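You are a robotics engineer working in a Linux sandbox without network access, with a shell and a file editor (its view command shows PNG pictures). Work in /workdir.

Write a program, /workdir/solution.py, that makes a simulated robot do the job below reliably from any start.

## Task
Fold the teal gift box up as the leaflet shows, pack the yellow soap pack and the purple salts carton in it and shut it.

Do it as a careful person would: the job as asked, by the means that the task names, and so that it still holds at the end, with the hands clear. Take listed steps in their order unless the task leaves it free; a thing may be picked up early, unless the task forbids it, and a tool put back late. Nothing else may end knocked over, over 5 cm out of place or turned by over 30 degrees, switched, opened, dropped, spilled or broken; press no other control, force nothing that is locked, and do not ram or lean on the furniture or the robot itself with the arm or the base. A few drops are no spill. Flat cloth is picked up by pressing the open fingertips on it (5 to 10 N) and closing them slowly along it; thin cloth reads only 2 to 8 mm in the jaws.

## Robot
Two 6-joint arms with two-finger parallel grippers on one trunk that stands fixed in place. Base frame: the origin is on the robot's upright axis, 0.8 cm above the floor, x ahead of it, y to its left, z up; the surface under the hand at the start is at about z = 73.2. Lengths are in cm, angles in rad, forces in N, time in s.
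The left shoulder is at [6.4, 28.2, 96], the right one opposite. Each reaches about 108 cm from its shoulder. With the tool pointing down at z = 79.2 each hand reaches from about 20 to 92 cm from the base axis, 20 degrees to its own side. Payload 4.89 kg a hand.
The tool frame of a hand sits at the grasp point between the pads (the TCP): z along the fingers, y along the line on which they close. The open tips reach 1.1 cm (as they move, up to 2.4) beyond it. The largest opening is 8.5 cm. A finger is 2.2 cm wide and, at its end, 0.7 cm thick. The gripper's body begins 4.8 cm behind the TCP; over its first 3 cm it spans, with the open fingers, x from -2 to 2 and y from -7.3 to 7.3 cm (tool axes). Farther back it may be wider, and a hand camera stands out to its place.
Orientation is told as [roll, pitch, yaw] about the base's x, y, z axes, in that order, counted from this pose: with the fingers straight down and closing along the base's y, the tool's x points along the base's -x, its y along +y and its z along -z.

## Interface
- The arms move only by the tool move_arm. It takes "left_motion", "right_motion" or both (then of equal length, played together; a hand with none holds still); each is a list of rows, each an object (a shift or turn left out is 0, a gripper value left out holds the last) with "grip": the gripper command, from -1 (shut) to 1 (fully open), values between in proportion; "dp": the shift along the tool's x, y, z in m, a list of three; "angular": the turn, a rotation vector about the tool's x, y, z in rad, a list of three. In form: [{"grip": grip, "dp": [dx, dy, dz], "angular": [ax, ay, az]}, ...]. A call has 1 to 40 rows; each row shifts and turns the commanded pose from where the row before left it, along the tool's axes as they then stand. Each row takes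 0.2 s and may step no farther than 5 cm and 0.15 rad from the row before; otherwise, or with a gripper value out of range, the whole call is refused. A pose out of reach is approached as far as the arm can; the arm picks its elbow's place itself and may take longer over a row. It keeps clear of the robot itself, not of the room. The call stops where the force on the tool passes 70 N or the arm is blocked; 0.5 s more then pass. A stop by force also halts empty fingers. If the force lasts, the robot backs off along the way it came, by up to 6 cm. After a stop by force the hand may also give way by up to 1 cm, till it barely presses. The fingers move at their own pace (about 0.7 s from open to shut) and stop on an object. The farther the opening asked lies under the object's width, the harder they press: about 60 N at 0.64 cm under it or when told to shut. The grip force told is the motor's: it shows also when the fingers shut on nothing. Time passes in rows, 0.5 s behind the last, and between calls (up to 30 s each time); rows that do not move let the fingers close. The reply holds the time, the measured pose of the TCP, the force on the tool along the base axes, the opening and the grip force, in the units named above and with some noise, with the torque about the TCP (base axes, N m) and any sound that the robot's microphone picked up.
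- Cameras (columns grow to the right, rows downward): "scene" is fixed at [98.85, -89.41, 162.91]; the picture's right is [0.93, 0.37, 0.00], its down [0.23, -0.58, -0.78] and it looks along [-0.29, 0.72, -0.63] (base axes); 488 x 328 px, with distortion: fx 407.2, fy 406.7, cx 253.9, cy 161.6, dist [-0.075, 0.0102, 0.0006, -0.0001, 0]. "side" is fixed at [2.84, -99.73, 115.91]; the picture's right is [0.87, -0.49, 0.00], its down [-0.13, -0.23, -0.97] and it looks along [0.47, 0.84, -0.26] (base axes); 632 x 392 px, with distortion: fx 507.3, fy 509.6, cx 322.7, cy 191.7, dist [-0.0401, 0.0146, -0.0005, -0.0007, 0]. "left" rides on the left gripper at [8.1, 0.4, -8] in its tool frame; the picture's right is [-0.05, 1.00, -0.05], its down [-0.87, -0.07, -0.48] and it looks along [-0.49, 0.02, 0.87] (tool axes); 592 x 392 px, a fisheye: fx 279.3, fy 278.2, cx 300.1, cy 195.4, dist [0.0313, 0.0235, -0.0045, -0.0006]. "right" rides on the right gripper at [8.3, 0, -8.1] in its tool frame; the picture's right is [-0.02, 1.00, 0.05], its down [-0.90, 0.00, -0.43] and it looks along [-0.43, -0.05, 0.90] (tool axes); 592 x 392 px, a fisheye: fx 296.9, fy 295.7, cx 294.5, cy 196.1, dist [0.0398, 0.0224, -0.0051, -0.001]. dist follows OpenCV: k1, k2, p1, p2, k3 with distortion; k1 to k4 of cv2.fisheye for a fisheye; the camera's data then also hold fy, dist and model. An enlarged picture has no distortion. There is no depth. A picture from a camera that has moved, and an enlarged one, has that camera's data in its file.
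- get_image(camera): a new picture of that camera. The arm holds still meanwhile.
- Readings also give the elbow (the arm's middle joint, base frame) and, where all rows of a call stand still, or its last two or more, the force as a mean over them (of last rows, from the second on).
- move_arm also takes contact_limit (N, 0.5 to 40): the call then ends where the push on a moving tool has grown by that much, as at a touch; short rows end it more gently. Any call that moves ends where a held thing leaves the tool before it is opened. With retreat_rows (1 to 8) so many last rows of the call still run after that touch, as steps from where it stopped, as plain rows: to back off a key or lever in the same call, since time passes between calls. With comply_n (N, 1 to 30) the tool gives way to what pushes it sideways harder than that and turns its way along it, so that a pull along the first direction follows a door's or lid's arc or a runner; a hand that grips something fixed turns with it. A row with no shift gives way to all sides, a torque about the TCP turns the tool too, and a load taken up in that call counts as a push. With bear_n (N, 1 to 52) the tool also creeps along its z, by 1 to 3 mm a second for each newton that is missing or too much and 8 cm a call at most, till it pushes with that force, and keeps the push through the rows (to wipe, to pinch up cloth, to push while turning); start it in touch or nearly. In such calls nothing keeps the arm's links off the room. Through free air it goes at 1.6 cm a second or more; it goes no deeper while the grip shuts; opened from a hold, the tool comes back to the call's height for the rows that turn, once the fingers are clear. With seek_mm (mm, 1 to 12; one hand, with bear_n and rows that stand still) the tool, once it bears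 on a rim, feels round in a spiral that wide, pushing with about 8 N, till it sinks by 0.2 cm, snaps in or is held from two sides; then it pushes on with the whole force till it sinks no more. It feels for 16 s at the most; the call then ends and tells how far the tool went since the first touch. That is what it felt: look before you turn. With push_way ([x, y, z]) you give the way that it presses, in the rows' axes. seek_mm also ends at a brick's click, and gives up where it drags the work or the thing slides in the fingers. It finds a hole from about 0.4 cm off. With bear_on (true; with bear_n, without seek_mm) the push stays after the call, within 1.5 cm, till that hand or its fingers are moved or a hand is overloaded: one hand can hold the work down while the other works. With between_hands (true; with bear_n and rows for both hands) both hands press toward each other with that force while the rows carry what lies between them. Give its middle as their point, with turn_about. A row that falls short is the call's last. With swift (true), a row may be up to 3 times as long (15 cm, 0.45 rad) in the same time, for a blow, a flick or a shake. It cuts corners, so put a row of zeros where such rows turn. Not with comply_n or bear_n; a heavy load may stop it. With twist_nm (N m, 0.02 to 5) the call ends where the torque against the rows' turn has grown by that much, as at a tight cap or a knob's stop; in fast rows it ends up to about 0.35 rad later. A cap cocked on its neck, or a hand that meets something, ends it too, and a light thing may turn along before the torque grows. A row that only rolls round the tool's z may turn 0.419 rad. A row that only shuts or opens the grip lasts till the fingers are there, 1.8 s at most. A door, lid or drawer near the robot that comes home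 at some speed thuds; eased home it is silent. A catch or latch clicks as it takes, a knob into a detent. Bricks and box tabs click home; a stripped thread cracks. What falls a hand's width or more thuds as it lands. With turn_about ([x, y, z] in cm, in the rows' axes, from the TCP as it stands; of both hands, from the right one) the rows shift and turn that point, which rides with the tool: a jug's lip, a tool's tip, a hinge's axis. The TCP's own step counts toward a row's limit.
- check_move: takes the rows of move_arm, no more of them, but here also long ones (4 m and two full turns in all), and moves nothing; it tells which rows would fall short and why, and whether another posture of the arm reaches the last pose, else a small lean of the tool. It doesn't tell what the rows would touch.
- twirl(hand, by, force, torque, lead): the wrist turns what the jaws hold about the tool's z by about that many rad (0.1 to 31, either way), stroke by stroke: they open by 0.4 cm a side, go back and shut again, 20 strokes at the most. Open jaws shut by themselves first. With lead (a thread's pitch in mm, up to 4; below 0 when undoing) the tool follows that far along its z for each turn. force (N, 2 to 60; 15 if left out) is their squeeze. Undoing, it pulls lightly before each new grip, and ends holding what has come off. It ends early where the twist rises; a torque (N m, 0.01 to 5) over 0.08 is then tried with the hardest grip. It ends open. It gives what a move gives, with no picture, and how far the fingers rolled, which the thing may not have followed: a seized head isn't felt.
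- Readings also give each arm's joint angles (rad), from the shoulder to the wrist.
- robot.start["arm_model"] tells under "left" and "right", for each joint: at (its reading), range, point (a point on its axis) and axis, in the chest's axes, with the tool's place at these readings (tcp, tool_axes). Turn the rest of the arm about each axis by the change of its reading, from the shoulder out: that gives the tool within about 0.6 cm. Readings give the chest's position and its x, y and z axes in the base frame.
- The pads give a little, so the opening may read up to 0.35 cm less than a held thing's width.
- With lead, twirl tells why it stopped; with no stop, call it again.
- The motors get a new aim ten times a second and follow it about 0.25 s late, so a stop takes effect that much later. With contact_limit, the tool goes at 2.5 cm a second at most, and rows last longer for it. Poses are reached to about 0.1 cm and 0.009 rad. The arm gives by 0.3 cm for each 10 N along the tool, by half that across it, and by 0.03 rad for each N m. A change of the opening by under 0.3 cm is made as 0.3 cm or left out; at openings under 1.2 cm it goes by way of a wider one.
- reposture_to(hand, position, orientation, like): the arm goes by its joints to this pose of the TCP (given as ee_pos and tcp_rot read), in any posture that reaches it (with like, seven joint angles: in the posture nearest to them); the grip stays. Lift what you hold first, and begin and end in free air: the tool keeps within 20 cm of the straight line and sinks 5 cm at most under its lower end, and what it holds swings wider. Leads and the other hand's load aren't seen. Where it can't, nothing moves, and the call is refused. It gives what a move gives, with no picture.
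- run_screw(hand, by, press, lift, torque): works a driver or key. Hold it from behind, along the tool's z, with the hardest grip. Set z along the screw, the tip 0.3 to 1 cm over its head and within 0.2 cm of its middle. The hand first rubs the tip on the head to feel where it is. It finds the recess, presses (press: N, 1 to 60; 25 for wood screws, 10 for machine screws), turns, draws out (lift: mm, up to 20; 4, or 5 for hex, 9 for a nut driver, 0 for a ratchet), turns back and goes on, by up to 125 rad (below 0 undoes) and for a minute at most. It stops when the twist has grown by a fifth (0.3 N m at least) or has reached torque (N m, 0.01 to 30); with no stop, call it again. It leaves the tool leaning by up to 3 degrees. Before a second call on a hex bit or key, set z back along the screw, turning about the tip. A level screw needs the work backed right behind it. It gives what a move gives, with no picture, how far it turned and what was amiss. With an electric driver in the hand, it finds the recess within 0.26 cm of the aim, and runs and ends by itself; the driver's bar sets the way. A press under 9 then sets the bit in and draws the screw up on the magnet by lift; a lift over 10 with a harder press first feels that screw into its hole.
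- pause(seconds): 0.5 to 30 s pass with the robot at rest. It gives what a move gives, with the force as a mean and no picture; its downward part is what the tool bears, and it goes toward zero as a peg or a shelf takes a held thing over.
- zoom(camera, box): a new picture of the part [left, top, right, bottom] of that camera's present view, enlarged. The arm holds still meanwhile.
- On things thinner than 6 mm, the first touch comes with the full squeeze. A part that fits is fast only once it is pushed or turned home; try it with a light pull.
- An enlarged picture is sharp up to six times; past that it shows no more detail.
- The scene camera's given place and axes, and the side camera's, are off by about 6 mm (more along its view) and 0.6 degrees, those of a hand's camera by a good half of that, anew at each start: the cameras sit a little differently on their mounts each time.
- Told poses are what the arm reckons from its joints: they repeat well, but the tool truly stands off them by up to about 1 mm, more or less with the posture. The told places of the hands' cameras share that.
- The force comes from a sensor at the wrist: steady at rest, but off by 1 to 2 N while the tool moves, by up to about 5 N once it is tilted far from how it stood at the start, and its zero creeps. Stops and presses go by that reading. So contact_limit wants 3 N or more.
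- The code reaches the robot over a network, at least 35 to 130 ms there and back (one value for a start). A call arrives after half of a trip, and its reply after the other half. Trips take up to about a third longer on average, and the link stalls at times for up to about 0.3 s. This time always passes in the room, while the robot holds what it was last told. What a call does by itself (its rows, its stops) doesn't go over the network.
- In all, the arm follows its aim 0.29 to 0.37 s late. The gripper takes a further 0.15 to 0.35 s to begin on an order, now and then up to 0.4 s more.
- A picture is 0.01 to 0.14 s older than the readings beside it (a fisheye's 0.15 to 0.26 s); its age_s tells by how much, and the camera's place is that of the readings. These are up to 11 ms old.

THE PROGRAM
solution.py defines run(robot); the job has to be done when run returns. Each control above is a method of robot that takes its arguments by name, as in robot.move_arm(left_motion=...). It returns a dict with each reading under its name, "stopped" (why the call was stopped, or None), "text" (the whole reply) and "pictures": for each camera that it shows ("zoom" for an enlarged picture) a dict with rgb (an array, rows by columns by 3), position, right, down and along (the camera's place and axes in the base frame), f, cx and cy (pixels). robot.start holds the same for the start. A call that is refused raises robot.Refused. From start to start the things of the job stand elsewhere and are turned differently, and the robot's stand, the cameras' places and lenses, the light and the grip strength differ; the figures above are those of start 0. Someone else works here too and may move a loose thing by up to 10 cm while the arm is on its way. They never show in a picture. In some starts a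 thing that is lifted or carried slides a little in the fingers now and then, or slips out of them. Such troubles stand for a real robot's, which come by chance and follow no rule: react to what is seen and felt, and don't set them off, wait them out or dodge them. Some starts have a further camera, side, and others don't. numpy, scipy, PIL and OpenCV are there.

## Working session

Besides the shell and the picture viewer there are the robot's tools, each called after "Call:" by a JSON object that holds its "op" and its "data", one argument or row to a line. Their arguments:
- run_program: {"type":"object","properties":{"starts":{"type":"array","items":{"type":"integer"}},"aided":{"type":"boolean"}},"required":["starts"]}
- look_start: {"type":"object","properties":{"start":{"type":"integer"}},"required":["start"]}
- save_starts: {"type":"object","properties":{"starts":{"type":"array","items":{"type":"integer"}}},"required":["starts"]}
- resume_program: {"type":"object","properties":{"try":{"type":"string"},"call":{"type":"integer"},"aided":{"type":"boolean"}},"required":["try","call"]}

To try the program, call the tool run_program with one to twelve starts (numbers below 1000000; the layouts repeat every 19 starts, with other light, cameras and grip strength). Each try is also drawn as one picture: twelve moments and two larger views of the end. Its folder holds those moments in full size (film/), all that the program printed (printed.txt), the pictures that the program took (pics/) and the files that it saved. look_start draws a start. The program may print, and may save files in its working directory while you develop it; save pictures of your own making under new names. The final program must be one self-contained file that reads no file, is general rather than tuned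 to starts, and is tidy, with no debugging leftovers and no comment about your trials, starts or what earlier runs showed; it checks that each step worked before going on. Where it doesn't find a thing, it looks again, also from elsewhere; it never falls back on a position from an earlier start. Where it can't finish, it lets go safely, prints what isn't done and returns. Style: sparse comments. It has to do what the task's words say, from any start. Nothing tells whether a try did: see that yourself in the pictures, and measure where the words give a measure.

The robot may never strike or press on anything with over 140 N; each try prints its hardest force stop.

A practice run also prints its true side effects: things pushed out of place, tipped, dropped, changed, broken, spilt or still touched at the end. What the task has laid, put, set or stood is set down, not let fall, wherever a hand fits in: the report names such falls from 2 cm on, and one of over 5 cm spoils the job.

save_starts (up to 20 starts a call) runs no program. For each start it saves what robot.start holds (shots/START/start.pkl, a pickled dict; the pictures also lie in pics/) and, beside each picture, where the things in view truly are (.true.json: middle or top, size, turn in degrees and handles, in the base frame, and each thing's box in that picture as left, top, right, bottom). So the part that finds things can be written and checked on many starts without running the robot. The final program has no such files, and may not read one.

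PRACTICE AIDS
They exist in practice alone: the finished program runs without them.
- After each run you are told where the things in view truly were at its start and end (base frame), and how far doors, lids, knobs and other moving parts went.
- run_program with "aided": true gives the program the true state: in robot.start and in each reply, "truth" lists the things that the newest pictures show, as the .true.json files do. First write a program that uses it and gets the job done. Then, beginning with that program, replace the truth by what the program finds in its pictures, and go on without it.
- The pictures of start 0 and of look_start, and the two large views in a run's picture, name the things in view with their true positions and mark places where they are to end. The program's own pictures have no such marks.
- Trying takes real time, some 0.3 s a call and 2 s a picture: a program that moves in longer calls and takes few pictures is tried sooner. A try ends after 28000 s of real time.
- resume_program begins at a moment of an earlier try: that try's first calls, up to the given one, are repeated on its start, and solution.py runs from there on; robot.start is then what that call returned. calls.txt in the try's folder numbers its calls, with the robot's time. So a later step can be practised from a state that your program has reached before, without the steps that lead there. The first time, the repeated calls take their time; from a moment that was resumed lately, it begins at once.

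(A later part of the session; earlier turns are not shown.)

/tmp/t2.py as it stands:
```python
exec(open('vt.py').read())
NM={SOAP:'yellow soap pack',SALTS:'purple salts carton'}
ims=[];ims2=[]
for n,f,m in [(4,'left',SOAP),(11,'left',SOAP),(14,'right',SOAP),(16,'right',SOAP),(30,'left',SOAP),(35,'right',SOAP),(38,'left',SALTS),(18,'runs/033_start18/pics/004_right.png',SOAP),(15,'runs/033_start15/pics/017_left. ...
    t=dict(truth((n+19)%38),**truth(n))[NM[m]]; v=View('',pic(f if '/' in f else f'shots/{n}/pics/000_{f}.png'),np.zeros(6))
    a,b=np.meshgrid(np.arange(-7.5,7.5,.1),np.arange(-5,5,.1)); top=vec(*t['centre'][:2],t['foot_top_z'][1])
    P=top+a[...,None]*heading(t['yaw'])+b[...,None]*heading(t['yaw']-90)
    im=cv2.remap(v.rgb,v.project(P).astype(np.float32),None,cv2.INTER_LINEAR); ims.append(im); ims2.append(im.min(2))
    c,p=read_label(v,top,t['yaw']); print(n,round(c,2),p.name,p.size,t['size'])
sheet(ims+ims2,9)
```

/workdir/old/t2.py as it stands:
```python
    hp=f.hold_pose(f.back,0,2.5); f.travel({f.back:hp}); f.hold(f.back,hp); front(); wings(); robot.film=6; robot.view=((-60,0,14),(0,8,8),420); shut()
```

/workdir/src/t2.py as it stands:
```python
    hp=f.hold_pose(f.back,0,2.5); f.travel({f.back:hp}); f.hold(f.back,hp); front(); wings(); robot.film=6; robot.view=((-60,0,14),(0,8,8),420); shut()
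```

```bash
cd /workdir && cat src/c_fold.py src/d_pack.py
```

```text
class Folder:
    """The strokes that fold the card, in the box frame. One hand holds the card down, the other folds."""

    def __init__(self, arms, box):
        self.arms, self.box = arms, box
        self.back, self.front = HANDS[::box.mirror]

    def at(self, point, rot, part=vec(0, 0, TIP), step=None):
        """The TCP's pose that puts `part` of the tool on `point` of the box frame."""
        pose = self.box.to_base(point - rot @ part), self.box.axes @ rot * vec(1, self.box.mirror, 1)
        return pose if step is None else pose + (step,)

    def push(self, hand):
        return -self.arms.force(hand) @ self.box.axes

    def above(self, pose, height):
        p, rot = pose[:2]
        return p + UP * max(0.0, self.box.origin[2] + height + TIP - p[2]), rot

    def raised(self, hand, height):
        return self.above(self.arms.aim[hand], height)

    def stroke(self, hand, path, opening=None, step=1.0, **options):
        if not self.arms.move(hand, path, opening, step=step, **options):
            raise Failed('the %s hand was stopped (%s)' % (hand, self.arms.trouble))

    def ways(self, hand, goal, height):
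        """Tracks up to a clear height and across to above the goal: straight, and bowed out to the hand's own side."""
        start, end = self.raised(hand, height), self.above(goal, height)
        rot = self.arms.halfway(hand, start[1], end[1])
        for bow in (0, 8, 16, 24):
            middle = (start[0] + end[0]) / 2 + vec(0, bow * OUTWARD[hand], 0)
            yield self.arms.sample(hand, [start, start, (middle, rot), end], 5, 17)

    def travel(self, goals, openings=None, height=8.0):
        """Takes the hands to above their goals by the quickest ways that keep them apart."""
        plans = []
        for tracks in itertools.product(*(self.ways(hand, goal, height) for hand, goal in goals.items())):
            plan = dict(zip(goals, tracks))
            plans.append(plan)
            if len(goals) == 2:
                plans += [{**plan, hand: [self.arms.aim[hand]] * len(plan[OTHER[hand]]) + plan[hand]} for hand in HANDS]
        plan = min(plans, key=lambda plan: max(map(len, plan.values())) - 15 * min(self.arms.gap(plan), 5))
        if self.arms.gap(plan) < min(0, self.arms.gap({hand: [self.arms.aim[hand]] for hand in HANDS}) - 0.5):
            raise Failed('the hands are in each other\'s way')
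        if not self.arms.play(plan, openings or dict.fromkeys(goals, 0), step=5, swift=True):
            raise Failed('a hand was stopped on its way (%s)' % self.arms.trouble)

    def rest_pose(self, hand):
        return self.at(vec(-4, -24 if hand == self.front else 36, 16), tool(180))

    def viewing_pose(self, hand, height=18):
        return self.at(vec(6, -1 if hand == self.front else 24, height), tool(180, 15, 0), np.zeros(3))

    def hold_pose(self, hand, u, v, z=CARD, lean=30):
        return self.at(vec(u, v, z), tool(bearing(self.box.axes[1] * OUTWARD[hand]), lean), HEEL)

    def hold(self, hand, pose, newtons=30):
        """Presses the shut fingertips down at `pose`."""
        p, rot = pose
        idle = self.push(hand)[2]
        self.stroke(hand, [(p + UP * 0.8, rot, 3), (p - UP * (0.1 + newtons / 22), rot, 0.5)])
        missing = newtons - (idle - self.push(hand)[2])
        if abs(missing) > 0.3 * newtons:
            self.stroke(hand, [self.arms.shifted(hand, -UP * np.clip(missing / 22, -0.8, 0.8))], step=0.4)

    def edge_pose(self, hinge, out, reach, z=0.0, finger=1, roll=0):
        """The slightly open jaws placed by one finger's outer corner, and turned so that this finger leads."""
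        rot, across = turn(UP, 1.5 + 4 * finger) @ turn(heading(out), roll) @ tool(out), finger * (STRIDE / 2 + 0.7)
        point = hinge + heading(out) * reach + heading(out + 90) * across + UP * z
        return self.at(point, rot, vec(-PAD_HALF, -across, tip_reach(STRIDE)))

    def lift_edge(self, hand, hinge, out, length, newtons):
        """Swings a flat panel up by its cut edge.

        One finger presses on the edge and raises it a little by friction. The other one stays on the table
        meanwhile, so it gets behind the edge with some overlap, and takes over.
        """
        def pose(reach, z, *stance):
            return self.edge_pose(hinge, out, reach, table + z, *stance)

        way, idle, table, lap = heading(out), self.push(hand), 0.0, 0.6
        self.stroke(hand, [pose(length + 0.8, 1.2) + (2.5,), pose(length + 0.8, 0.4), pose(length + 0.8, -0.3) + (0.15,)], STRIDE)
        table, reach = (self.arms.pose(hand)[0] - pose(0, 0.1)[0])[2], length - 0.45
        self.stroke(hand, [pose(length + 0.8, 0), pose(reach, 0) + (0.25,)])
        reach -= np.clip((newtons - (idle - self.push(hand)) @ way) / 22, -0.3, 0.45)
        roll = np.degrees(lap / (STRIDE + 1.4))
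        path = [pose(reach, 0) + (0.15,), pose(reach, lap, 1, roll) + (0.2,), pose(reach - 0.1, 0, -1, roll) + (0.08,)]
        self.stroke(hand, path + [pose(reach * cos(a), reach * sin(a) - lap, -1, roll) for a in np.linspace(10, 49, 10)])
        if (idle - self.push(hand)) @ (way + UP) < 4:
            raise Failed('the finger slid off the edge')

    def bend_pose(self, hinge, out, length, a):
        """The finger's narrow side against the outside of a panel that stands at the angle a."""
        way = heading(out)
        along, outside = way * cos(a) + UP * sin(a), way * sin(a) - UP * cos(a)
        lean = np.interp(a, [15, 55, 165, 187], [0, 22, 22, 0])
        lap = 1.15
        rim = hinge + UP * CARD / 2 + along * length + outside * CARD / 2
        if a + lean >= 90:
            return self.at(rim - along * lap, tool(out, lean), LEADING)
        rim = rim - way * np.interp(a, [40, 65], [0.2, 0])
        return self.at(rim, tool(out, lean), LEADING - vec(0, 0, min(lap, rim[2] - 0.05)))

    def bend(self, hand, hinge, out, length, now, to, dwell=7):
        """Folds a panel that rests at the angle `now` over to `to` and lets it spring back."""
        way = heading(out)
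        start = max(14, now - 15)
        first = self.bend_pose(hinge, out, length, start)
        clear = first[0] + self.box.axes @ way * 0.9
        above = vec(*clear[:2], max(clear[2], self.arms.aim[hand][0][2]))
        angles = np.linspace(start, to, int((to - start) / 9) + 2)
        arc = [self.bend_pose(hinge, out, length, a) for a in angles]
        self.stroke(hand, [(above, first[1], 2), (clear, first[1], 1.5)] + arc, 0)
        self.arms.wait(dwell)
        self.stroke(hand, [self.bend_pose(hinge, out, length, a) for a in np.linspace(to, 0.45 * to, 6)], step=2)

    def side_grip(self, camera):
        a = self.box.angles['side', -1]
        return self.at(vec(-HALF_U - 3.5 * cos(a), 2.5, 2.2), tool(camera))

    def drag(self, hand, camera, route):
        """Slides the blank along `route` by its standing side."""
        self.stroke(hand, [self.side_grip(camera)], step=1.5)
        self.arms.set_opening(hand, 0)
        path = []
        for middle, yaw in route:
            self.box.place(middle, yaw)
            path.append(self.side_grip(camera))
        self.stroke(hand, path, step=2.5, loaded=True)
        self.arms.set_opening(hand, 3)

    def ear_pose(self, su, sv, a, z=1.2, gap=0.0):
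        along = vec(-su * sin(a), sv * cos(a), 0)
        outside = vec(su * cos(a), sv * sin(a), 0)
        point = vec(su * HALF_U, sv * EAR_V, z) + along * 4.2 + outside * (CARD / 2 + gap)
        return self.at(point, tool(bearing(outside), 8), LEADING)

    def ear_start(self, su, sv):
        return self.at(vec(su * (HALF_U + 5), sv * (EAR_V - 0.7), 1.2), tool(90 - 90 * su, 8), LEADING)

    def bend_ear(self, hand, su, sv, to):
        arc = [self.ear_pose(su, sv, a) for a in np.linspace(0, to, int(to / 8.3) + 2)]
        self.stroke(hand, [self.ear_start(su, sv) + (2.5,), self.ear_pose(su, sv, 0, gap=3)] + arc, step=1.5)
        self.arms.wait(5)
        self.stroke(hand, [self.ear_pose(su, sv, a) for a in np.linspace(to, 72, 8)], step=2)

    @staticmethod
    def inner_wall_point(wall, roll, reach):
        """On the outside of the inner wall, `reach` from its crease, with the front wall at `wall`."""
        def way(a):
            return vec(0, -cos(a), sin(a))
        strip = roll / 3
        return (vec(0, -HALF_V, CARD / 2) + way(wall) * WALL + way(wall + strip) * TOP_STRIP
                + way(wall + roll) * reach + way(wall + roll - 90) * CARD / 2)

    def raise_front(self, hand):
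        """From under its lip, stands the front wall up and creases the inner wall over."""
        def face(wall, roll, reach, lean=25):
            return self.at(self.inner_wall_point(wall, roll, reach), tool(270, lean), LEADING)

        path = [self.at(self.inner_wall_point(wall, roll, INNER), tool(270, lean), LEADING - UP * lap)
                for wall, roll, lean, lap in ((0, 16, 0, 1.35), (5, 25, 8, 1.8), (13, 36, 20, 2.3), (26, 40, 28, 2.7))]
        p, rot = path[0]
        clear = p - self.box.axes[:, 1] * 0.9
        path = [(vec(*clear[:2], self.arms.aim[hand][0][2]), rot, 2), (clear, rot, 1.5)] + path
        path += [face(*at) for at in ((40, 38, 2.3), (56, 35, 2.3), (72, 33, 2.5), (88, 30, 3), (90, 32, 3.7), (89, 52, 3.6),
                                      (88, 72, 3.5, 14), (87, 92, 3.3, 5))]
        self.stroke(hand, path, 0)
        self.arms.wait(3)
        self.stroke(hand, [self.at(vec(0, v, z), tool(270, 10), LEADING) for v, z in ((-5, 9), (-8, 10.5), (-13, 11))], step=2)

    def jaw_pose(self, v, z, lean, opening):
        """Jaws across the front wall, placed by the outer pad's lowest corner and leant clear of the other hand."""
        outer = vec(PAD_HALF, -opening / 2, tip_reach(opening))
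        return self.at(vec(-4.4, v, z), turn((1, 0, 0), lean) @ tool(180, 24), outer)

    def roll_in(self, hand):
        """Takes the front wall between the jaws and folds the inner wall down over the ears.

        The inner pad only ever slides toward the crease. That keeps the tabs high, so that they clear the floor.
        """
        path = [self.jaw_pose(v, z, 40, 5.5) for v, z in ((-21, 3.2), (-15.5, 3.8), (-12, 3.8), (FACE, 3.5))]
        self.travel({hand: path[0]}, {hand: 5.5})
        self.stroke(hand, path, step=1.4)
        stages = np.array([(3.5, 40, 5.5), (3.6, 26, 4.55), (3.6, 10, 3.6), (3.3, 0, 2.6), (3.3, 0, 1.4)])
        stages = np.vstack([np.linspace(a, b, 4)[1:] for a, b in zip(stages, stages[1:])])
        path = [self.jaw_pose(FACE, *stage) for stage in stages]
        self.stroke(hand, [self.arms.aim[hand]] + path + path[-1:], stages[:, 2], step=2)

    def seat_tabs(self, pinch):
        """One hand pinches the front wall together, the other presses on its top till the tabs click into the floor."""
        def pinching(z):
            return self.jaw_pose(FACE - 0.1, z, 0, 0.9)

        self.stroke(self.front, [pinching(3.3)] * 3, pinch)
        self.stroke(self.front, [pinching(2.1)], step=0.2)
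        p, rot = self.at(vec(5, -HALF_V + 0.45, WALL + 0.6), tool(90, 14, 0))
        self.travel({self.back: (p, rot)}, height=9)
        idle = self.push(self.back)[2]
        self.stroke(self.back, [(p + UP * 0.5, rot), (p - UP * 1.3, rot, 0.3)])
        for z in np.linspace(1.9, 1.4, 6):
            if self.arms.clicked or idle - self.push(self.back)[2] > 54:
                break
            self.arms.play({self.back: [self.arms.shifted(self.back, -UP * 0.45)], self.front: [pinching(z)]}, step=0.25)
        self.arms.set_opening(self.front, 3)
        if self.arms.clicked:
            self.arms.shift(self.back, -UP * np.clip((34 - idle + self.push(self.back)[2]) / 19, 0, 1.2), step=0.25)
        self.stroke(self.back, [self.raised(self.back, 9), self.rest_pose(self.back) + (4,)], step=2)
        self.arms.set_opening(self.front, 7.5)
        self.stroke(self.front, [self.raised(self.front, 9)], step=2)

    @staticmethod
    def lid_point(wall, lid, reach, outside=CARD / 2):
        def way(a):
            return vec(0, cos(a), sin(a))
        return vec(0, HALF_V, CARD / 2) + way(wall) * WALL + way(wall + lid) * reach + way(wall + lid - 90) * outside

    def wing_pose(self, wall):
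        """Jaws on the near wing, with the lid and the back wall raised as one."""
        swing, hinge = turn((1, 0, 0), wall), vec(0, HALF_V, CARD / 2)
        point = vec(-LID_HALF + 2.2 * sin(7), WALL + 8, 2.2)
        return self.at(hinge + swing @ point, swing @ turn((0, 1, 0), 7) @ tool(90, 28))

    def lift_lid(self, hand):
        """Lifts the lid by a wing till the back crease keeps it off the table."""
        grasp = self.wing_pose(0)
        self.travel({hand: grasp}, {hand: 3.5})
        self.stroke(hand, [grasp], step=2)
        self.arms.set_opening(hand, 0)
        self.stroke(hand, [self.wing_pose(wall) for wall in (3, 10, 18, 26, 34, 42, 50, 58, 62)], step=2.5)
        self.arms.wait(4)
        self.stroke(hand, [self.wing_pose(wall) for wall in (54, 46, 38, 30)], step=2.5)
        self.arms.set_opening(hand, 3.0)
        self.stroke(hand, [self.arms.shifted(hand, -self.arms.aim[hand][1][:, 2] * 6)], step=2)

    def lid_pose(self, wall, lid, lean, reach, lap=0.0):
        return self.at(self.lid_point(wall, lid, reach + lap), tool(90, lean), LEADING - UP * lap)

    def swing_lid(self, hand):
        """Gets under the lid, stands the back wall up, then slides down near the lid's crease and bends that."""
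        far = LID - 2.5
        first = self.lid_pose(12, 0, 35, far, 2.5)
        clear = (first[0] + self.box.axes[:, 1] * 6, first[1])
        self.travel({hand: clear}, height=19)
        path = [clear + (2.5,), first] + [self.lid_pose(wall, lid, 35, far, 2.5) for wall, lid in ((20, 0), (32, 3), (45, 8))]
        path += [self.lid_pose(wall, lid, 35, far) for wall, lid in ((55, 12), (66, 13), (77, 14), (86, 13))]
        self.stroke(hand, path + [self.lid_pose(87, 8, 30, PRESS_AT)], step=1.8)
        self.stroke(hand, [self.lid_pose(90, lid, 32 - lid / 3, PRESS_AT) for lid in (12, 22, 32, 42, 50)])

    def swing_creased_lid(self, hand):
        """Stands the back wall up under a lid that has sprung open, by a push just above the lid's crease."""
        path = [self.lid_pose(wall, 52, 25, 0.9) for wall in (30, 45, 55, 65, 75, 85, 93)]
        clear = (path[0][0] + self.box.axes[:, 1] * 3, path[0][1])
        self.travel({hand: clear}, height=19)
        self.stroke(hand, [clear + (2.5,)] + path + [self.lid_pose(90, 55, 14, PRESS_AT)], step=0.5)

    def guide_pose(self, lid, flap, lap, lean):
        """The finger's narrow side against the flap, ending `lap` below the flap's tip."""
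        a = 90 + lid + flap
        point = self.lid_point(90, lid, LID, 0) + vec(0, cos(a), sin(a)) * (FLAP + min(lap, 0)) + vec(0, sin(a), -cos(a)) * CARD / 2
        return self.at(point, tool(270, lean), LEADING - UP * max(lap, 0))

    def tuck(self, dwell):
        """One finger lowers the lid while the other steers the flap in behind the inner wall.

        The flap is first pushed by its tip: a push on its face would only pull the lid down.
        """
        def front(v, z, lean):
            return self.at(vec(0, v, z), tool(270, lean), LEADING)

        def back(lid):
            return self.lid_pose(90, lid, max(0, 0.45 * (84 - lid)), PRESS_AT)

        keys = ((68, 67, 50, 1.4, 6), (63, 61, 90, 1.1, 12), (65, 61, 114, 0, 15), (68, 62, 114, -1.4, 15),
                (76, 68, 115, -1.5, 15), (84, 76, 108, -1.5, 15))
        self.stroke(self.front, [front(-6, 7.5, 35), front(-13, 8, 20), front(-13, 9.5, 6)], step=2)
        self.stroke(self.back, [back(58), back(68)])
        self.stroke(self.front, [self.guide_pose(*keys[0][1:])], step=0.7)
        stages = np.vstack([np.linspace(a, b, 9)[1:] for a, b in zip(keys, keys[1:])])
        self.arms.play({self.back: [back(lid) for lid in stages[:, 0]], self.front: [self.guide_pose(*at) for at in stages[:, 1:]]})
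        self.stroke(self.front, [front(-7.5, 6.4, 15) + (0.4,), front(-12, 8, 20)], step=2)
        self.stroke(self.back, [back(100)], step=0.15)
        self.arms.wait(dwell)
        self.arms.shift(self.back, UP * 1.5, step=0.15)


class Packer:
    """Takes the packs up and sets them down, on the table or side by side in the box."""

    def __init__(self, folder, eyes):
        self.hands, self.arms, self.box, self.eyes = folder, folder.arms, folder.box, eyes

    @staticmethod
    def grip_pose(top, camera, pack, depth=PACK_HEIGHT - 0.35):
        """Jaws across a pack whose top is at `top`, their tips `depth` under it."""
        return top + UP * (tip_reach(pack.size[1]) - depth), tool(camera)

    def squeeze(self, hand, pack):
        """Closes by small steps, so that the pack is held no harder than it needs."""
        for opening in pack.size[1] - vec(-0.16, 0.15, 0.46, 0.77):
            self.arms.move(hand, [self.arms.aim[hand]] * 2, opening)
            if self.arms.reply[hand + '_grip_force'] > 10:
                if self.arms.opening(hand) < pack.size[1] + 0.5:
                    return
                break
        raise Failed('the %s is not squarely in the jaws' % pack.name)

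    def overhang(self, hand, pack):
        """How far the middle of the held pack stands off the jaws' middle."""
        p, rot = self.arms.pose(hand)
        top = p - self.grip_pose(0, 0, pack)[0]
        view, = self.eyes.take(hand)
        readings = (read_label(view, top + rot[:, 0] * off, bearing(rot[:, 0])) for off in range(-2, 3))
        contrast, seen = max(readings, key=lambda reading: reading[0])
        return rot[:, 0] * ((seen.top - top) @ rot[:, 0]) if contrast > 0.05 else rot[:, 0] * 9

    def pick(self, hand, pack):
        """Looks at the pack from close above and grips it. Returns it as seen there."""
        for _ in range(3):
            aim = self.grip_pose(pack.top, 180 + wrap(pack.yaw, 180), pack)
            self.hands.travel({hand: aim}, {hand: MAX_OPENING}, height=9)
            seen = find_packs(self.eyes.take(hand), pack.top[2]).get(pack.name)
            if seen is None:
                break
            moved, turned = np.linalg.norm(seen.top - pack.top), wrap(seen.yaw - pack.yaw, 180)
            if moved < 2.5 and abs(turned) < 15:
                p, rot = self.grip_pose(seen.top, 180 + wrap(pack.yaw, 180) + turned, seen)
                self.hands.stroke(hand, [self.hands.above((p, rot), 8), (p + UP * 2.5, rot)], seen.size[1] + 2.2, step=2)
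                if not self.arms.move(hand, [(p, rot)], step=0.5, contact_limit=8):
                    raise Failed('the fingers met something beside the %s' % pack.name)
                self.squeeze(hand, seen)
                if np.linalg.norm(self.overhang(hand, seen)) > 1.3:
                    raise Failed('the %s was not gripped by its middle' % pack.name)
                return seen
            pack = seen
        raise Failed('the %s is not where it was' % pack.name)

    def carry(self, hand, path):
        self.hands.stroke(hand, path, step=2.5, loaded=True)
        if self.arms.reply[hand + '_grip_force'] < 3:
            raise Failed('a pack slipped out of the %s hand' % hand)

    def set_down(self, hand, pack, pose):
        p, rot = pose
        self.carry(hand, [(p + UP * 1.0, rot, 1.2)])
        self.arms.move(hand, [(p - UP * 0.15, rot)], step=0.35, contact_limit=6)
        self.arms.set_opening(hand, pack.size[1] + 0.7)

    def set_aside(self, hand, pack, place):
        pack = self.pick(hand, pack)
        pack.top[:2], pack.yaw = place[:2], 0
        p, rot = self.grip_pose(pack.top, 180, pack)
        self.carry(hand, [self.arms.shifted(hand, UP * 1.2) + (0.6,), (p + UP * 1.2, rot)])
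        self.set_down(hand, pack, (p, rot))
        self.hands.stroke(hand, [self.hands.raised(hand, 10)], MAX_OPENING, step=2)

    def in_box(self, pack, v, foot, *depth):
        return self.grip_pose(self.box.to_base(vec(0, v, foot + PACK_HEIGHT)), bearing(-self.box.axes[:, 0]), pack, *depth)

    def lift_in(self, hand, pack, v, foot):
        p, rot = self.in_box(pack, v, foot)
        self.carry(hand, [self.hands.raised(hand, 7.2) + (1.5,)])
        self.carry(hand, [self.hands.above((p, rot), 7.2)])
        overhang = self.overhang(hand, pack)
        self.set_down(hand, pack, (p - overhang * (np.linalg.norm(overhang) < 3), rot))

    def push_forward(self, pack):
        """Slides a pack on the box's floor to the front wall, to make room behind it."""
        def pusher(v, z):
            return hands.at(vec(np.clip(u, -2, 2), v, z), tool(270), vec(PAD_HALF, 0, tip_reach(4)))

        hands, u = self.hands, self.box.to_box(pack.top)[0]
        behind, end = min(self.box.to_box(pack.outline())[:, 1].max() + 0.7, 4.5), PACK_FRONT + pack.size[1]
        held = hands.hold_pose(hands.back, 0, LID_START + 5)
        hands.travel({hands.front: pusher(behind, 1.2), hands.back: held}, {hands.front: 4, hands.back: 0})
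        hands.hold(hands.back, held, 10)
        hands.stroke(hands.front, [pusher(behind, 3.2) + (2,), pusher(behind, 1.2), pusher(end, 1.2) + (0.6,), pusher(end, 1.2),
                                   pusher(end + 0.5, 1.2), pusher(end + 0.5, 8) + (3,)])

    def pack_first(self, hand, pack):
        self.lift_in(hand, self.pick(hand, pack), -0.2, CARD)
        self.hands.stroke(hand, [self.hands.raised(hand, 8)], step=2)

    def pack_second(self, hand, pack, first):
        """There is no room for a finger between the packs, so this one is taken anew by its very top."""
        pack, stacked = self.pick(hand, pack), CARD + PACK_HEIGHT
        self.lift_in(hand, pack, -1.2, stacked)
        self.hands.stroke(hand, [self.in_box(pack, -1.2, stacked, 0.55)])
        self.squeeze(hand, pack)
        v = self.box.to_box(first.outline())[:, 1].max() + 0.3 + pack.size[1] / 2
        self.carry(hand, [self.in_box(pack, -1.2, stacked + 0.4, 0.55), self.in_box(pack, v, stacked + 0.4, 0.55) + (1,)])
        self.hands.stroke(hand, [self.in_box(pack, v, CARD + 0.6, 0.55)], step=0.4)
        self.arms.set_opening(hand, pack.size[1] + 0.4)
        self.hands.stroke(hand, [self.hands.raised(hand, 8)], step=2)
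```

```bash
cd /workdir && cat src/f_job.py src/x_truth.py; cat t2.py t3.py vt.py lg.sh
```

```text
ATTEMPTS = 5
FRONT_STATES = ((0, 0, 0), (5, 10, 15), (50, 20, 35), (50, 60, 60), (70, 80, 70))
LID_STATES = ((0, 0, 50), (25, 0, 50), (50, 5, 50), (55, 30, 60), (55, 55, 60), (75, 60, 60), (80, 80, 90))


class Job:
    def __init__(self, robot):
        self.arms = Arms(robot)
        self.eyes = Eyes(self.arms)
        self.box = Box((0, 0, 73.5), 0)
        self.hands = Folder(self.arms, self.box)
        self.packer = self.table = None
        self.packs, self.views, self.loose = {}, [], []

    def persist(self, what, act, check):
        """Repeats a step till its check passes."""
        for attempt in range(ATTEMPTS):
            try:
                act(attempt)
            except Failed as trouble:
                print('%s: %s' % (what, trouble))
                self.let_go()
            if check():
                return
        raise Failed('could not ' + what)

    def let_go(self):
        """Sets down a pack that is still held, opens the jaws and raises both hands."""
        arms = self.arms
        for hand in HANDS:
            if arms.opening(hand) > 4 and arms.reply[hand + '_grip_force'] > 5:
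                arms.shift(hand, UP * (self.box.origin[2] + TIP - arms.aim[hand][0][2]), step=0.5, contact_limit=4)
            if arms.opening(hand) > 0.15:
                arms.set_opening(hand, arms.opening(hand) + 1.2)
        for hand in HANDS:
            p, rot = self.hands.raised(hand, 12)
            if not arms.move(hand, [(p, rot)], step=1.5):
                arms.move(hand, [(p, tool(bearing(rot[:, 0])))], step=1.5)

    def look_from(self, x, y, apart, height, rot):
        poses = {hand: (vec(x, y + apart * side, self.box.origin[2] + height), rot(side)) for hand, side in OUTWARD.items()}
        self.hands.travel(poses, dict.fromkeys(HANDS, MAX_OPENING), height=14)
        return self.eyes.take(*HANDS)

    def look_widely(self, x=52, apart=32):
        return self.look_from(x, 0, apart, 25, lambda side: tool(180, 10, 0))

    def find_blank(self, views):
        for x in (None, 46, 62):
            views = views if x is None else self.look_widely(x, 22) + self.eyes.take('scene')
            search_box(self.box, views)
            if fit_box(self.box, views) > 0.35:
                return
        raise Failed('the gift box was not found')

    def survey(self):
        """Finds the blank, the table and the packs, and learns how the hand cameras sit."""
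        box, mounts = self.box, [self.eyes.mounts[hand] for hand in HANDS]
        views = self.eyes.first
        for _ in range(ATTEMPTS):
            self.find_blank(views)
            x, y = np.clip(box.middle[0] - 6, 44, 62), box.middle[1]
            views = views + self.look_widely(x) + self.look_from(x + 4, y, 16, 20, lambda side: tool(180 - 85 * side))
            self.feel_table()
            views += self.look_from(x, y, 18, 22, lambda side: tool(180 + 30 * side, 10, 30 * side))
            close = views[:2] + views[3:]
            if fit_box(box, close, mounts=mounts) > 0.85 and fit_box(box, close[-2:]) > 0.85:
                break
            views = views[-2:] + self.eyes.take('scene')
        else:
            raise Failed('the pictures of the blank do not agree')
        box.yaw = wrap(box.yaw - 90) + 90
        box.mirror = 1 if box.yaw < 90 else -1
        self.hands = Folder(self.arms, box)
        self.packer = Packer(self.hands, self.eyes)
        self.packs = find_packs(views, box.origin[2] + PACK_HEIGHT)
        for name in SIZES.keys() - self.packs.keys():
            self.seek_pack(name)
        self.table = Table(bare_table(box, self.packs.values(), views))

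    def feel_table(self):
        hand = 'left' if self.box.origin[1] > self.box.middle[1] else 'right'
        p, rot = self.box.origin + UP * (TIP + 2.5), self.arms.aim[hand][1]
        self.hands.travel({hand: (p, rot)})
        self.hands.stroke(hand, [(p, rot)], step=2)
        if self.arms.shift(hand, -UP * 5, step=0.4, contact_limit=5):
            raise Failed('the table was not felt')
        self.arms.wait(0.5)
        self.arms.aim[hand] = self.arms.pose(hand)
        self.box.origin[2] = self.arms.aim[hand][0][2] - TIP - CARD + 0.04

    def seek_pack(self, name):
        for x, apart in ((52, 32), (62, 42), (44, 44), (62, 18)):
            found = find_packs(self.look_widely(x, apart) + self.eyes.take('scene'), self.box.origin[2] + PACK_HEIGHT)
            if name in found:
                self.packs[name] = found[name]
                return
        raise Failed('the %s was not found' % name)

    def measure(self, views):
        box = self.box
        ears = [crease for crease in self.loose if crease[0] == 'ear']
        walls = [crease for crease in self.loose if crease not in ears]
        fit_box(box, views)
        for crease in walls:
            search_folds(box, views, [crease], range(0, 111, 10))
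        fit_box(box, views, walls)
        for ear in ears:
            if box.angles['side', ear[1]] > 60:
                search_ear(box, views, ear)
        return fit_box(box, views, walls)

    def inspect(self):
        """Looks at the box from above and brings its place and its creases up to date."""
        for attempt in range(3):
            if abs(wrap(self.box.yaw, 180)) < 20:
                self.hands.travel({hand: self.hands.viewing_pose(hand, 18 + 3 * attempt) for hand in HANDS}, height=12)
                self.views = self.eyes.take(*HANDS)
            else:
                x, y = self.box.origin[:2]
                self.views = self.look_from(min(x, 68), y, 15, 22, lambda side: tool(180, 10, 0))
            if self.measure(self.views) > 0.6:
                return
            search_box(self.box, self.look_widely(apart=20))
        raise Failed('the box does not look as it should')

    def approach(self, goals, openings=None):
        """Brings the hands over their places and makes sure that the box is still there."""
        self.hands.travel(goals, openings)
        view, = self.eyes.take(next(iter(goals)))
        card = np.vstack([0.7 * face + 0.3 * face.mean(0) for face in self.box.faces(view.eye)])
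        outside = lookup(view.outside, view.project(card))
        if (outside > 8).sum() > 0.1 * (outside != 0).sum():
            raise Failed('the box is not where it was')

    @staticmethod
    def hand_for(pack):
        return 'left' if pack.top[1] > 0 else 'right'

    def make_room(self, route):
        """Sets the packs aside where they lie in the way of the blank or the fingers."""
        swept = self.table.swept(route)
        for name, other in ((SOAP, SALTS), (SALTS, SOAP)):
            def clear():
                return lookup(swept, cells(along_outline(self.packs[name].outline()))).min() > 1

            def act(attempt):
                pack = self.packs[name]
                self.stand_by(OTHER[self.hand_for(pack)], pack.top)
                self.packer.set_aside(self.hand_for(pack), pack, self.table.waiting_place(pack, self.packs[other], swept))

            def check():
                self.seek_pack(name)
                return clear()

            if not clear():
                self.persist('set the %s aside' % name, act, check)

    def stand_by(self, hand, work):
        """Keeps an idle hand well to its own side of the work."""
        p, rot = self.arms.aim[hand]
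        if (p[1] - work[1]) * OUTWARD[hand] < 27:
            self.hands.travel({hand: (vec(50, work[1] + 30 * OUTWARD[hand], self.box.origin[2] + 20), tool(180))}, height=12)

    def fold_panel(self, crease, worker, hold_at, wanted, slack, to, dwell=7, offset=0.0):
        """Lifts a flat panel by its edge and bends it over so far that it springs back to the wanted angle."""
        hands, angles, (_, hinge, out, outline) = self.hands, self.box.angles, PANELS[crease]
        length = np.max((outline - hinge[:2]) @ heading(out)[:2])
        self.loose.append(crease)

        def act(attempt):
            nonlocal to
            now, holder = angles[crease], OTHER[worker]
            if now > 0.6 * wanted:
                to = min(to + 1.6 * (wanted - now), 186)
            held = hands.hold_pose(holder, *hold_at)
            self.approach({worker: hands.edge_pose(hinge, out, length), holder: held})
            hands.hold(holder, held)
            if now < 14:
                hands.lift_edge(worker, hinge, out, length, 12 + attempt)
            hands.bend(worker, hinge + vec(0, offset, 0), out, length, now, to, dwell)
            angles[crease] = wanted

        def check():
            self.inspect()
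            return angles[crease] > wanted - slack

        self.persist('fold a %s up' % (crease if crease == 'flap' else crease[0]), act, check)

    def fold_side(self, su, worker, hold_u):
        self.loose += [('ear', su, 1), ('ear', su, -1)]
        self.fold_panel(('side', su), worker, (hold_u, 0), 93, 6, 167)

    def bring_round(self, hand, goal, yaw):
        """Turns the blank across the robot, so that each hand has one end of it."""
        box = self.box

        def act(attempt):
            camera = 90 if (box.axes[0, 1] < 0) else 270
            route = self.table.route(box, goal, box.yaw + wrap(yaw - box.yaw))
            self.stand_by(OTHER[hand], min([box.origin, goal], key=lambda p: p[1] * OUTWARD[hand]))
            self.approach({hand: self.hands.side_grip(camera)}, {hand: 4})
            self.hands.drag(hand, camera, route)

        def there():
            return np.linalg.norm((box.middle - goal)[:2]) < 1.5 and abs(wrap(box.yaw - yaw)) < 6

        def check():
            self.inspect()
            return there()

        if not there():
            self.persist('turn the blank', act, check)

    def fold_sides(self):
        yaw = 90 - 90 * self.box.mirror
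        goal = self.table.work_place(yaw)
        self.make_room(self.table.route(self.box, goal, yaw))
        worker = 'right' if self.box.yaw > yaw else 'left'
        self.fold_side(-1, worker, 4)
        self.bring_round(worker, goal, yaw)
        self.fold_side(1, self.hands.back, -2.6)

    def fold_ears(self):
        hands, angles = self.hands, self.box.angles
        to = {('ear', su, sv): 150 for sv in (1, -1) for su in (-1, 1)}

        def act(attempt):
            for sv in (1, -1):
                worker, holder = (hands.back, hands.front)[::sv]
                ears = [ear for ear in to if ear[2] == sv and (attempt == 0 or angles[ear] < 84)]
                for ear in ears:
                    if ear == ears[0]:
                        held = hands.hold_pose(holder, 0, -sv * 3)
                        self.approach({worker: hands.ear_start(*ear[1:]), holder: held})
                        hands.hold(holder, held)
                    else:
                        hands.travel({worker: hands.ear_start(*ear[1:])})
                    if angles[ear] > 55:
                        to[ear] = min(to[ear] + 1.5 * (89 - angles[ear]), 168)
                    hands.bend_ear(worker, *ear[1:], to[ear])
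                    angles[ear] = 88

        def check():
            self.inspect()
            return min(angles[ear] for ear in to) >= 82

        self.persist('fold the ears in', act, check)

    def fold_front(self):
        hands, angles = self.hands, self.box.angles
        hinge, length = vec(0, -LID_START, 0), TOP_STRIP + INNER
        self.loose = [crease for crease in self.loose if crease[0] != 'ear' or crease[2] > 0]
        self.arms.clicked = False

        def act(attempt):
            held = hands.hold_pose(hands.back, 0, 3.5)
            self.approach({hands.front: hands.edge_pose(hinge, 270, length), hands.back: held})
            hands.hold(hands.back, held)
            if angles['front'] < 25:
                hands.lift_edge(hands.front, hinge, 270, length, 12 + attempt)
                hands.raise_front(hands.front)
            hands.roll_in(hands.front)
            hands.seat_tabs(0.6 - 0.25 * (attempt % 2))

        def check():
            angles.update(front=90, strip=90, inner=90)
            self.inspect()
            search_folds(self.box, self.views, ['front', 'strip', 'inner'], FRONT_STATES)
            return angles['front'] > 80 and self.arms.clicked

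        self.persist('lock the front wall', act, check)

    def fold_lid_edges(self):
        back = self.hands.back
        self.fold_panel(('wing', 1), back, (-4, LID_START + 8), 95, 6, 168, offset=2.5)
        self.fold_panel(('wing', -1), back, (2.6, LID_START + 8), 95, 6, 168, offset=2.5)
        self.fold_panel('flap', back, (0, LID_START + 3), 50, 12, 97, dwell=0.5)

    def packed(self, name):
        """Looks into the box for the pack, and over the table if it isn't there."""
        self.inspect()
        pack = find_packs(self.views, self.box.origin[2] + CARD + PACK_HEIGHT).get(name)
        if pack and np.abs(self.box.to_box(pack.outline())[:, :2]).max() < HALF_V:
            self.packs[name] = pack
            return True
        self.seek_pack(name)
        return False

    def pack(self):
        def free_hand(name):
            hand = self.hand_for(self.packs[name])
            self.hands.travel({OTHER[hand]: self.hands.rest_pose(OTHER[hand])})
            return hand

        def at_front():
            return self.packed(SOAP) and self.box.to_box(self.packs[SOAP].outline())[:, 1].max() < 1.1

        self.persist('pack the soap', lambda _: self.packer.pack_first(free_hand(SOAP), self.packs[SOAP]), lambda: self.packed(SOAP))
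        self.persist('make room for the salts', lambda _: self.packer.push_forward(self.packs[SOAP]), at_front)
        self.persist('pack the salts', lambda _: self.packer.pack_second(free_hand(SALTS), self.packs[SALTS], self.packs[SOAP]),
                     lambda: self.packed(SALTS))

    def shut(self):
        hands, angles = self.hands, self.box.angles

        def act(attempt):
            held = hands.hold_pose(hands.front, 0, -HALF_V + 0.15, z=WALL + CARD, lean=35)
            if attempt:
                hands.travel({hand: hands.rest_pose(hand) for hand in HANDS}, height=23)
            self.approach({hands.back: hands.rest_pose(hands.back), hands.front: held})
            hands.hold(hands.front, held, 25 if attempt else 12)
            creased = angles['lid'] > 25
            if angles['back'] < 15:
                hands.lift_lid(hands.back)
            (hands.swing_creased_lid if creased else hands.swing_lid)(hands.back)
            hands.tuck(10 + 5 * attempt)

        def check():
            poses = {hand: hands.at(vec(-11, -14 if hand == hands.front else 14, 22), tool(180, 25)) for hand in HANDS}
            hands.travel(poses, height=22)
            self.arms.wait(6)
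            views = self.eyes.take(*HANDS)
            angles.update(back=90, lid=90, flap=90)
            search_folds(self.box, views, ['back', 'lid', 'flap'], LID_STATES)
            fit_box(self.box, views, ['back', 'lid'])
            return angles['back'] > 78 and angles['back'] + angles['lid'] > 175

        self.persist('shut the lid', act, check)


def run(robot):
    job = Job(robot)
    steps = [('find the things', job.survey), ('fold the sides up', job.fold_sides), ('fold the ears in', job.fold_ears),
             ('lock the front wall', job.fold_front), ('fold the wings and the flap', job.fold_lid_edges),
             ('pack the soap and the salts', job.pack), ('shut the lid', job.shut)]
    for done, (_, step) in enumerate(steps):
        try:
            step()
        except (Failed, robot.Refused) as trouble:
            job.let_go()
            print('Stopped: %s. Not done: %s.' % (trouble, '; '.join(name for name, _ in steps[done:])))
            return
    print('The box is folded, packed and shut.')

# ---- development only ----
SH={'left side':'Ls','right side':'Rs','left front ear':'Lfe','right front ear':'Rfe','left back ear':'Lbe','right back ear':'Rbe','front wall':'F','wall top':'T','inner wall':'I','back wall':'B','lid':'lid','left lid wing':'Lw','right lid wing':'Rw','lid flap':'fl'}
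import sys,pickle,builtins,traceback
np.set_printoptions(precision=2,suppress=True,linewidth=200)
def true_name(c,m):
    if isinstance(c,str): return {'front':'front wall','strip':'wall top','inner':'inner wall','back':'back wall','lid':'lid','flap':'lid flap'}.get(c)
    s='right' if c[1]*m>0 else 'left'
    return {'side':s+' side','wing':s+' lid wing','ear':s+(' back ear' if c[-1]>0 else ' front ear')}.get(c[0])
class Spy:
    def __init__(s,robot):
        s.robot=robot; s.Refused=robot.Refused; s.start=robot.start; s.th={}; s.last={}; s.note(robot.start); s.local=type(robot).__name__=='Sim'; s.log=sys.stdout if s.local else open('log.txt','w'); s.n=0; s.quiet=False
    def note(s,r):
        for t in r.get('truth') or []: s.th[t['name'].replace('teal gift box ', '')] = t
    def say(s,*a): builtins.print(*a,file=s.log,flush=True)
    def ang(s,n): return s.th[n]['now'] if n in s.th else float('nan')
    def __getattr__(s,name):
        def f(**kw):
            r=getattr(s.robot,name)(**kw); s.note(r); s.n+=1
            if name in('move_arm','pause') and not s.quiet:
                fr=sys._getframe(1); names=[]
                while fr: names.append(fr.f_code.co_name); fr=fr.f_back
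                tag=[n for n in names if n not in('play','move','stroke','shift','wait','set_opening')][0]
                o=o0=f"{s.n} {tag} t={r['time_s']:.0f}"
                if 'teal gift box' in s.th:
                    b=s.th['teal gift box']; cur={v:round(s.th[k]['now']) for k,v in SH.items() if k in s.th}; cur['box']='%.1f,%.1f,%.0f'%(*b['centre'][:2],b['yaw'])+(' TILT%d'%b['tilt'] if b['tilt'] else '')
                    for k,v in (('yellow soap pack','soap'),('purple salts carton','salts')):
                        if k in s.th: cur[v]='%.1f,%.1f,%.1f,%.0f'%(*s.th[k]['centre'],s.th[k]['yaw'])+(' TILT%d'%s.th[k]['tilt'] if s.th[k].get('tilt') else '')
                    o+=''.join(f' {k}={v}' for k,v in cur.items() if s.last.get(k,0)!=v); s.last=cur
                for h in HANDS:
                    F=np.array(r.get(h+'_mean force',r[h+'_force']))
                    if np.linalg.norm(F)>3 and (h+'_motion' in kw or name=='pause'): o+=f' {h[0]}F=%.0f,%.0f,%.0f'%tuple(F)
                    if h+'_motion' in kw and 0.05<r[h+'_grip_width']<8.3: o+=f" w={r[h+'_grip_width']}/{r[h+'_grip_force']:.0f}"
                ex=[l for l in r['text'].split('\n') if l and not l.startswith(('left_','right_','chest','time_s','left joints','right joints','stops so far'))]
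                o+=(' !! '+' | '.join(ex)[:200] if ex else '')+(' STOP' if r['stopped'] else '')+(s.robot.report()[7:].rstrip() if s.local else '')
                if o!=o0 or tag not in('travel','take'): s.say(o)
            return r
        return f
def snapshot(job):
    b=job.box; return dict(origin=b.origin.copy(),yaw=b.yaw,mirror=b.mirror,angles=dict(b.angles),loose=list(job.loose),mounts={k:v.copy() for k,v in job.eyes.mounts.items()},packs={k:(p.top,p.yaw,p.size) for k,p in job.packs.items()})
_run=run
def run(robot):
    global print
    spy=Spy(robot); rec=[]
    def print(*a): spy.say('PRINT',*a); spy.local or builtins.print(*a)
    def state(job,tag,before=None):
        b=job.box; t=spy.th.get('teal gift box',{'centre':[0,0],'yaw':0})
        spy.say(f'  == {tag} n={spy.n} err',b.origin[:2]-t['centre'][:2],'%.1f'%wrap(b.yaw-t['yaw']),*[f'{SH[true_name(c,b.mirror)]}={a:.0f}/{spy.ang(true_name(c,b.mirror)):.0f}' for c,a in b.angles.items() if c in job.loose or (a and c in('front','back','lid'))])
        rec.append(dict(n=spy.n,tag=tag,before=before,after=snapshot(job),truth=dict(spy.th))); spy.local or pickle.dump(rec,open('rec.pkl','wb'))
    def watch(name):
        f=getattr(Job,name)
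        def g(job,*a):
            before=snapshot(job); r=f(job,*a); state(job,name+(' %.2f'%r if r is not None else ''),before); return r
        setattr(Job,name,g)
    for n in('survey','measure','shut'): watch(n)
    oh=Packer.overhang
    def overhang(*a): r=oh(*a); spy.say('  == overhang',r); return r
    Packer.overhang=overhang
    if 'dev' in globals(): return dev(spy)
    _run(spy)

def resumed(spy,s):
    class E(Eyes):
        def __init__(e,arms): e.arms=arms; e.mounts=s['mounts']; e.first=[]
    globals()['Eyes']=E; job=Job(spy); b=job.box; b.origin,b.yaw,b.mirror=s['origin'],s['yaw'],s['mirror']; b.angles.update(s['angles']); job.loose=s['loose']
    job.hands=Folder(job.arms,b); job.packer=Packer(job.hands,job.eyes); job.packs={k:Pack(k,*v) for k,v in s['packs'].items()}
    return job
from vt import *
d='runs/045_start8'; r=pickle.load(open(d+'/rec.pkl','rb'))[0]; P=call_pics(d); ims=[]
src=open('src/b_item.py').read().replace("    return fits *","    print('   ',name,values,'rgb %.2f %.2f %.2f'%(red,green,blue),fits,sides.ravel())\n    return fits *")
import vt; exec(src,vt.__dict__)
for n in (19,32,45):
    v=View(pic(P[n]),r['after']['mounts']['left']); print(n,list(vt.find_packs([v],76.23))); ims.append(v.picture['rgb'][40:300,150:450])
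sheet(ims,3)
"""pack finder on all recorded hand pictures"""
from vt import *
import vt,collections
N={'yellow soap pack':SOAP,'purple salts carton':SALTS}
C=collections.Counter(); E=[]; t0=time.time()
for d in sorted(sum((glob.glob('runs/'+a) for a in sys.argv[1:]),[])):
    R=pickle.load(open(d+'/rec.pkl','rb')); M=R[0]['after']['mounts']
    for n,f in call_pics(d).items():
        cam=f[:-4].split('_')[-1]; tf=f[:-4]+'.true.json'
        if cam=='scene' or not os.path.exists(tf): continue
        T={N[t['name']]:t for t in json.load(open(tf))['things'] if t['name'] in N}
        if not T and n%4: continue
        v=View(pic(f),M[cam]); z=R[0]['after']['origin'][2]+PACK_HEIGHT
        if any(t['centre'][2]>z for t in T.values()): continue
        F=find_packs([v],z); C['pics']+=1
        for k,t in T.items():
            near='near' if np.linalg.norm(v.eye-t['centre'])<27 else 'far'
            if k not in F:
                C[near,'miss']+=1
                if near=='near': print('miss',d,n,k)
            else:
                e=np.linalg.norm(F[k].top[:2]-t['centre'][:2]); C[near,'ok' if e<1 else 'off']+=1
                if e>1 or (near=='near' and e>.35): print('off',d,n,k,'%.1f'%e,near)
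        for k in F.keys()-T.keys(): C['false']+=1; print('false',d,n,k,F[k].top)
print(dict(C),'%.0f s'%(time.time()-t0))
import pickle,json,glob,time,sys
import numpy as np
np.set_printoptions(precision=2,suppress=True,linewidth=200)
import os
PARTS=[p for p in('a_core','b_box','b_see','b_item','c_fold','d_pack','e_plan','f_job') if os.path.exists(f'/workdir/src/{p}.py')]
for f in PARTS: exec(compile(open(f'/workdir/src/{f}.py').read(),f'src/{f}.py','exec'))
from PIL import Image
def pic(f):
    c=json.load(open(f.replace('.png','.json')))
    for k in('position','right','down','along'): c[k]=np.array(c[k])
    c['rgb']=np.array(Image.open(f).convert('RGB')); return c
def truth(n):
    th={}
    for f in glob.glob(f'shots/{n}/pics/*.true.json'):
        for t in json.load(open(f))['things']: th[t['name'].replace('teal gift box ','')]=t
    return th
def sheet(ims,cols,f='pics/m.png',scale=1):
    ims=[np.dstack([i]*3) if i.ndim==2 else i for i in ims]; H=max(i.shape[0] for i in ims); W=max(i.shape[1] for i in ims)
    ims=[np.pad(i.clip(0,255).astype(np.uint8),((0,H-i.shape[0]),(0,W-i.shape[1]),(0,0))) for i in ims]; ims+=[ims[0]*0]*(-len(ims)%cols)
    M=np.vstack([np.hstack(ims[i:i+cols]) for i in range(0,len(ims),cols)])
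    Image.fromarray(cv2.resize(M,None,fx=scale,fy=scale,interpolation=cv2.INTER_AREA)).save(f)
def true_box(things):
    """least squares over all flat pivots"""
    P={'left lid wing':(-6.71,20.1),'right lid wing':(6.71,20.1),'lid':(0,12.98),'lid flap':(0,27.28),'back wall':(0,7.65),'front wall':(0,-7.65),'wall top':(0,-12.96),'inner wall':(0,-13.63),'left side':(-7.15,0),'right side':(7.15,0)}
    a,b=[],[]
    for t in things:
        n=t['name'].replace('teal gift box ','')
        if n in P and 'pivot' in t: a.append(P[n]); b.append(t['pivot'][:2])
        if n=='teal gift box': a.append((0,0)); b.append(t['centre'][:2])
    a=np.array(a)@[1,1j]; b=np.array(b)@[1,1j]; r=np.sum((b-b.mean())*np.conj(a-a.mean())); r/=abs(r); o=b.mean()-r*a.mean()
    return vec(o.real,o.imag,np.degrees(np.angle(r)))
def call_pics(d):
    ns=[int(l.split()[0]) for l in open(d+'/calls.txt') if 'get_image' in l or 'zoom' in l]
    return dict(zip(ns,[f for f in sorted(glob.glob(d+'/pics/*.png')) if '/000_' not in f]))
def box_of(s):
    b=Box(s['origin'],s['yaw']); b.mirror=s['mirror']; b.angles=dict(s['angles']); return b
def views_of(d,r,k=2):
    P=call_pics(d); fs=[P[n] for n in sorted(P) if n<=r['n']][-k:]
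    return [View(pic(f),r['after']['mounts'][f[:-4].split('_')[-1]]) for f in fs]
def overlay(v,b,rim=True):
    im=v.picture['rgb'].copy(); F=b.faces(v.eye); px=v.project(np.vstack(F))
    for p in px[v.rim_of(F)] if rim else px: cv2.circle(im,tuple(np.round(p).astype(int).tolist()),0,(255,0,0),-1)
    return im
#!/bin/bash
# lg.sh RUN [pattern] : short digest of each start's log
for d in runs/$1_*; do echo "--- $d"; grep -E "${2:-PRINT|STOP|out of reach|TILT[0-9][0-9]}" $d/log.txt | grep -vE "feel_table|changed by as much" | sed -E 's/; the commanded.*//' | cut -c1-${3:-150}; done
```

```bash
cd /workdir && python3 t2.py; ls runs/045_start8 runs/045_start8/pics | head -30; cat runs/045_start8/printed.txt
```

```text
    soap pack [40.85  2.5  45.56  0.89] rgb -0.40 -0.43 -0.44 False [0.6  0.41 0.34 0.11 0.6  0.18 0.21 0.16]
    soap pack [ 60.56  37.94 105.3    1.01] rgb -0.07 -0.13 -0.37 True [-0.03  0.6   0.6   0.13  0.21 -0.05  0.6   0.36]
19 []
    soap pack [40.86  2.33 49.97  0.93] rgb -0.32 -0.34 -0.36 False [0.6  0.56 0.17 0.08 0.6  0.   0.08 0.13]
    soap pack [ 59.8   36.89 105.15   1.02] rgb -0.09 -0.19 -0.25 False [ 0.55  0.19  0.05  0.32  0.46  0.6   0.23 -0.05]
32 []
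    soap pack [40.84  2.21 53.58  0.96] rgb -0.32 -0.33 -0.31 False [0.6  0.6  0.2  0.09 0.6  0.03 0.11 0.15]
    soap pack [ 59.54  37.65 105.51   1.02] rgb -0.07 -0.17 -0.52 True [0.56 0.11 0.6  0.34 0.46 0.6  0.6  0.39]
45 ['soap pack']
runs/045_start8:
calls.txt
film
film.png
log.txt
pics
printed.txt
rec.pkl
solution.py

runs/045_start8/pics:
000_left.json
000_left.png
000_right.json
000_right.png
000_scene.json
000_scene.png
000_side.json
000_side.png
003_left.json
003_left.png
004_right.json
004_right.png
008_left.json
008_left.png
009_right.json
009_right.png
018_left.json
018_left.png
019_right.json
set the soap pack aside: the soap pack is not where it was
set the soap pack aside: the soap pack is not where it was
The box is folded, packed and shut.
```

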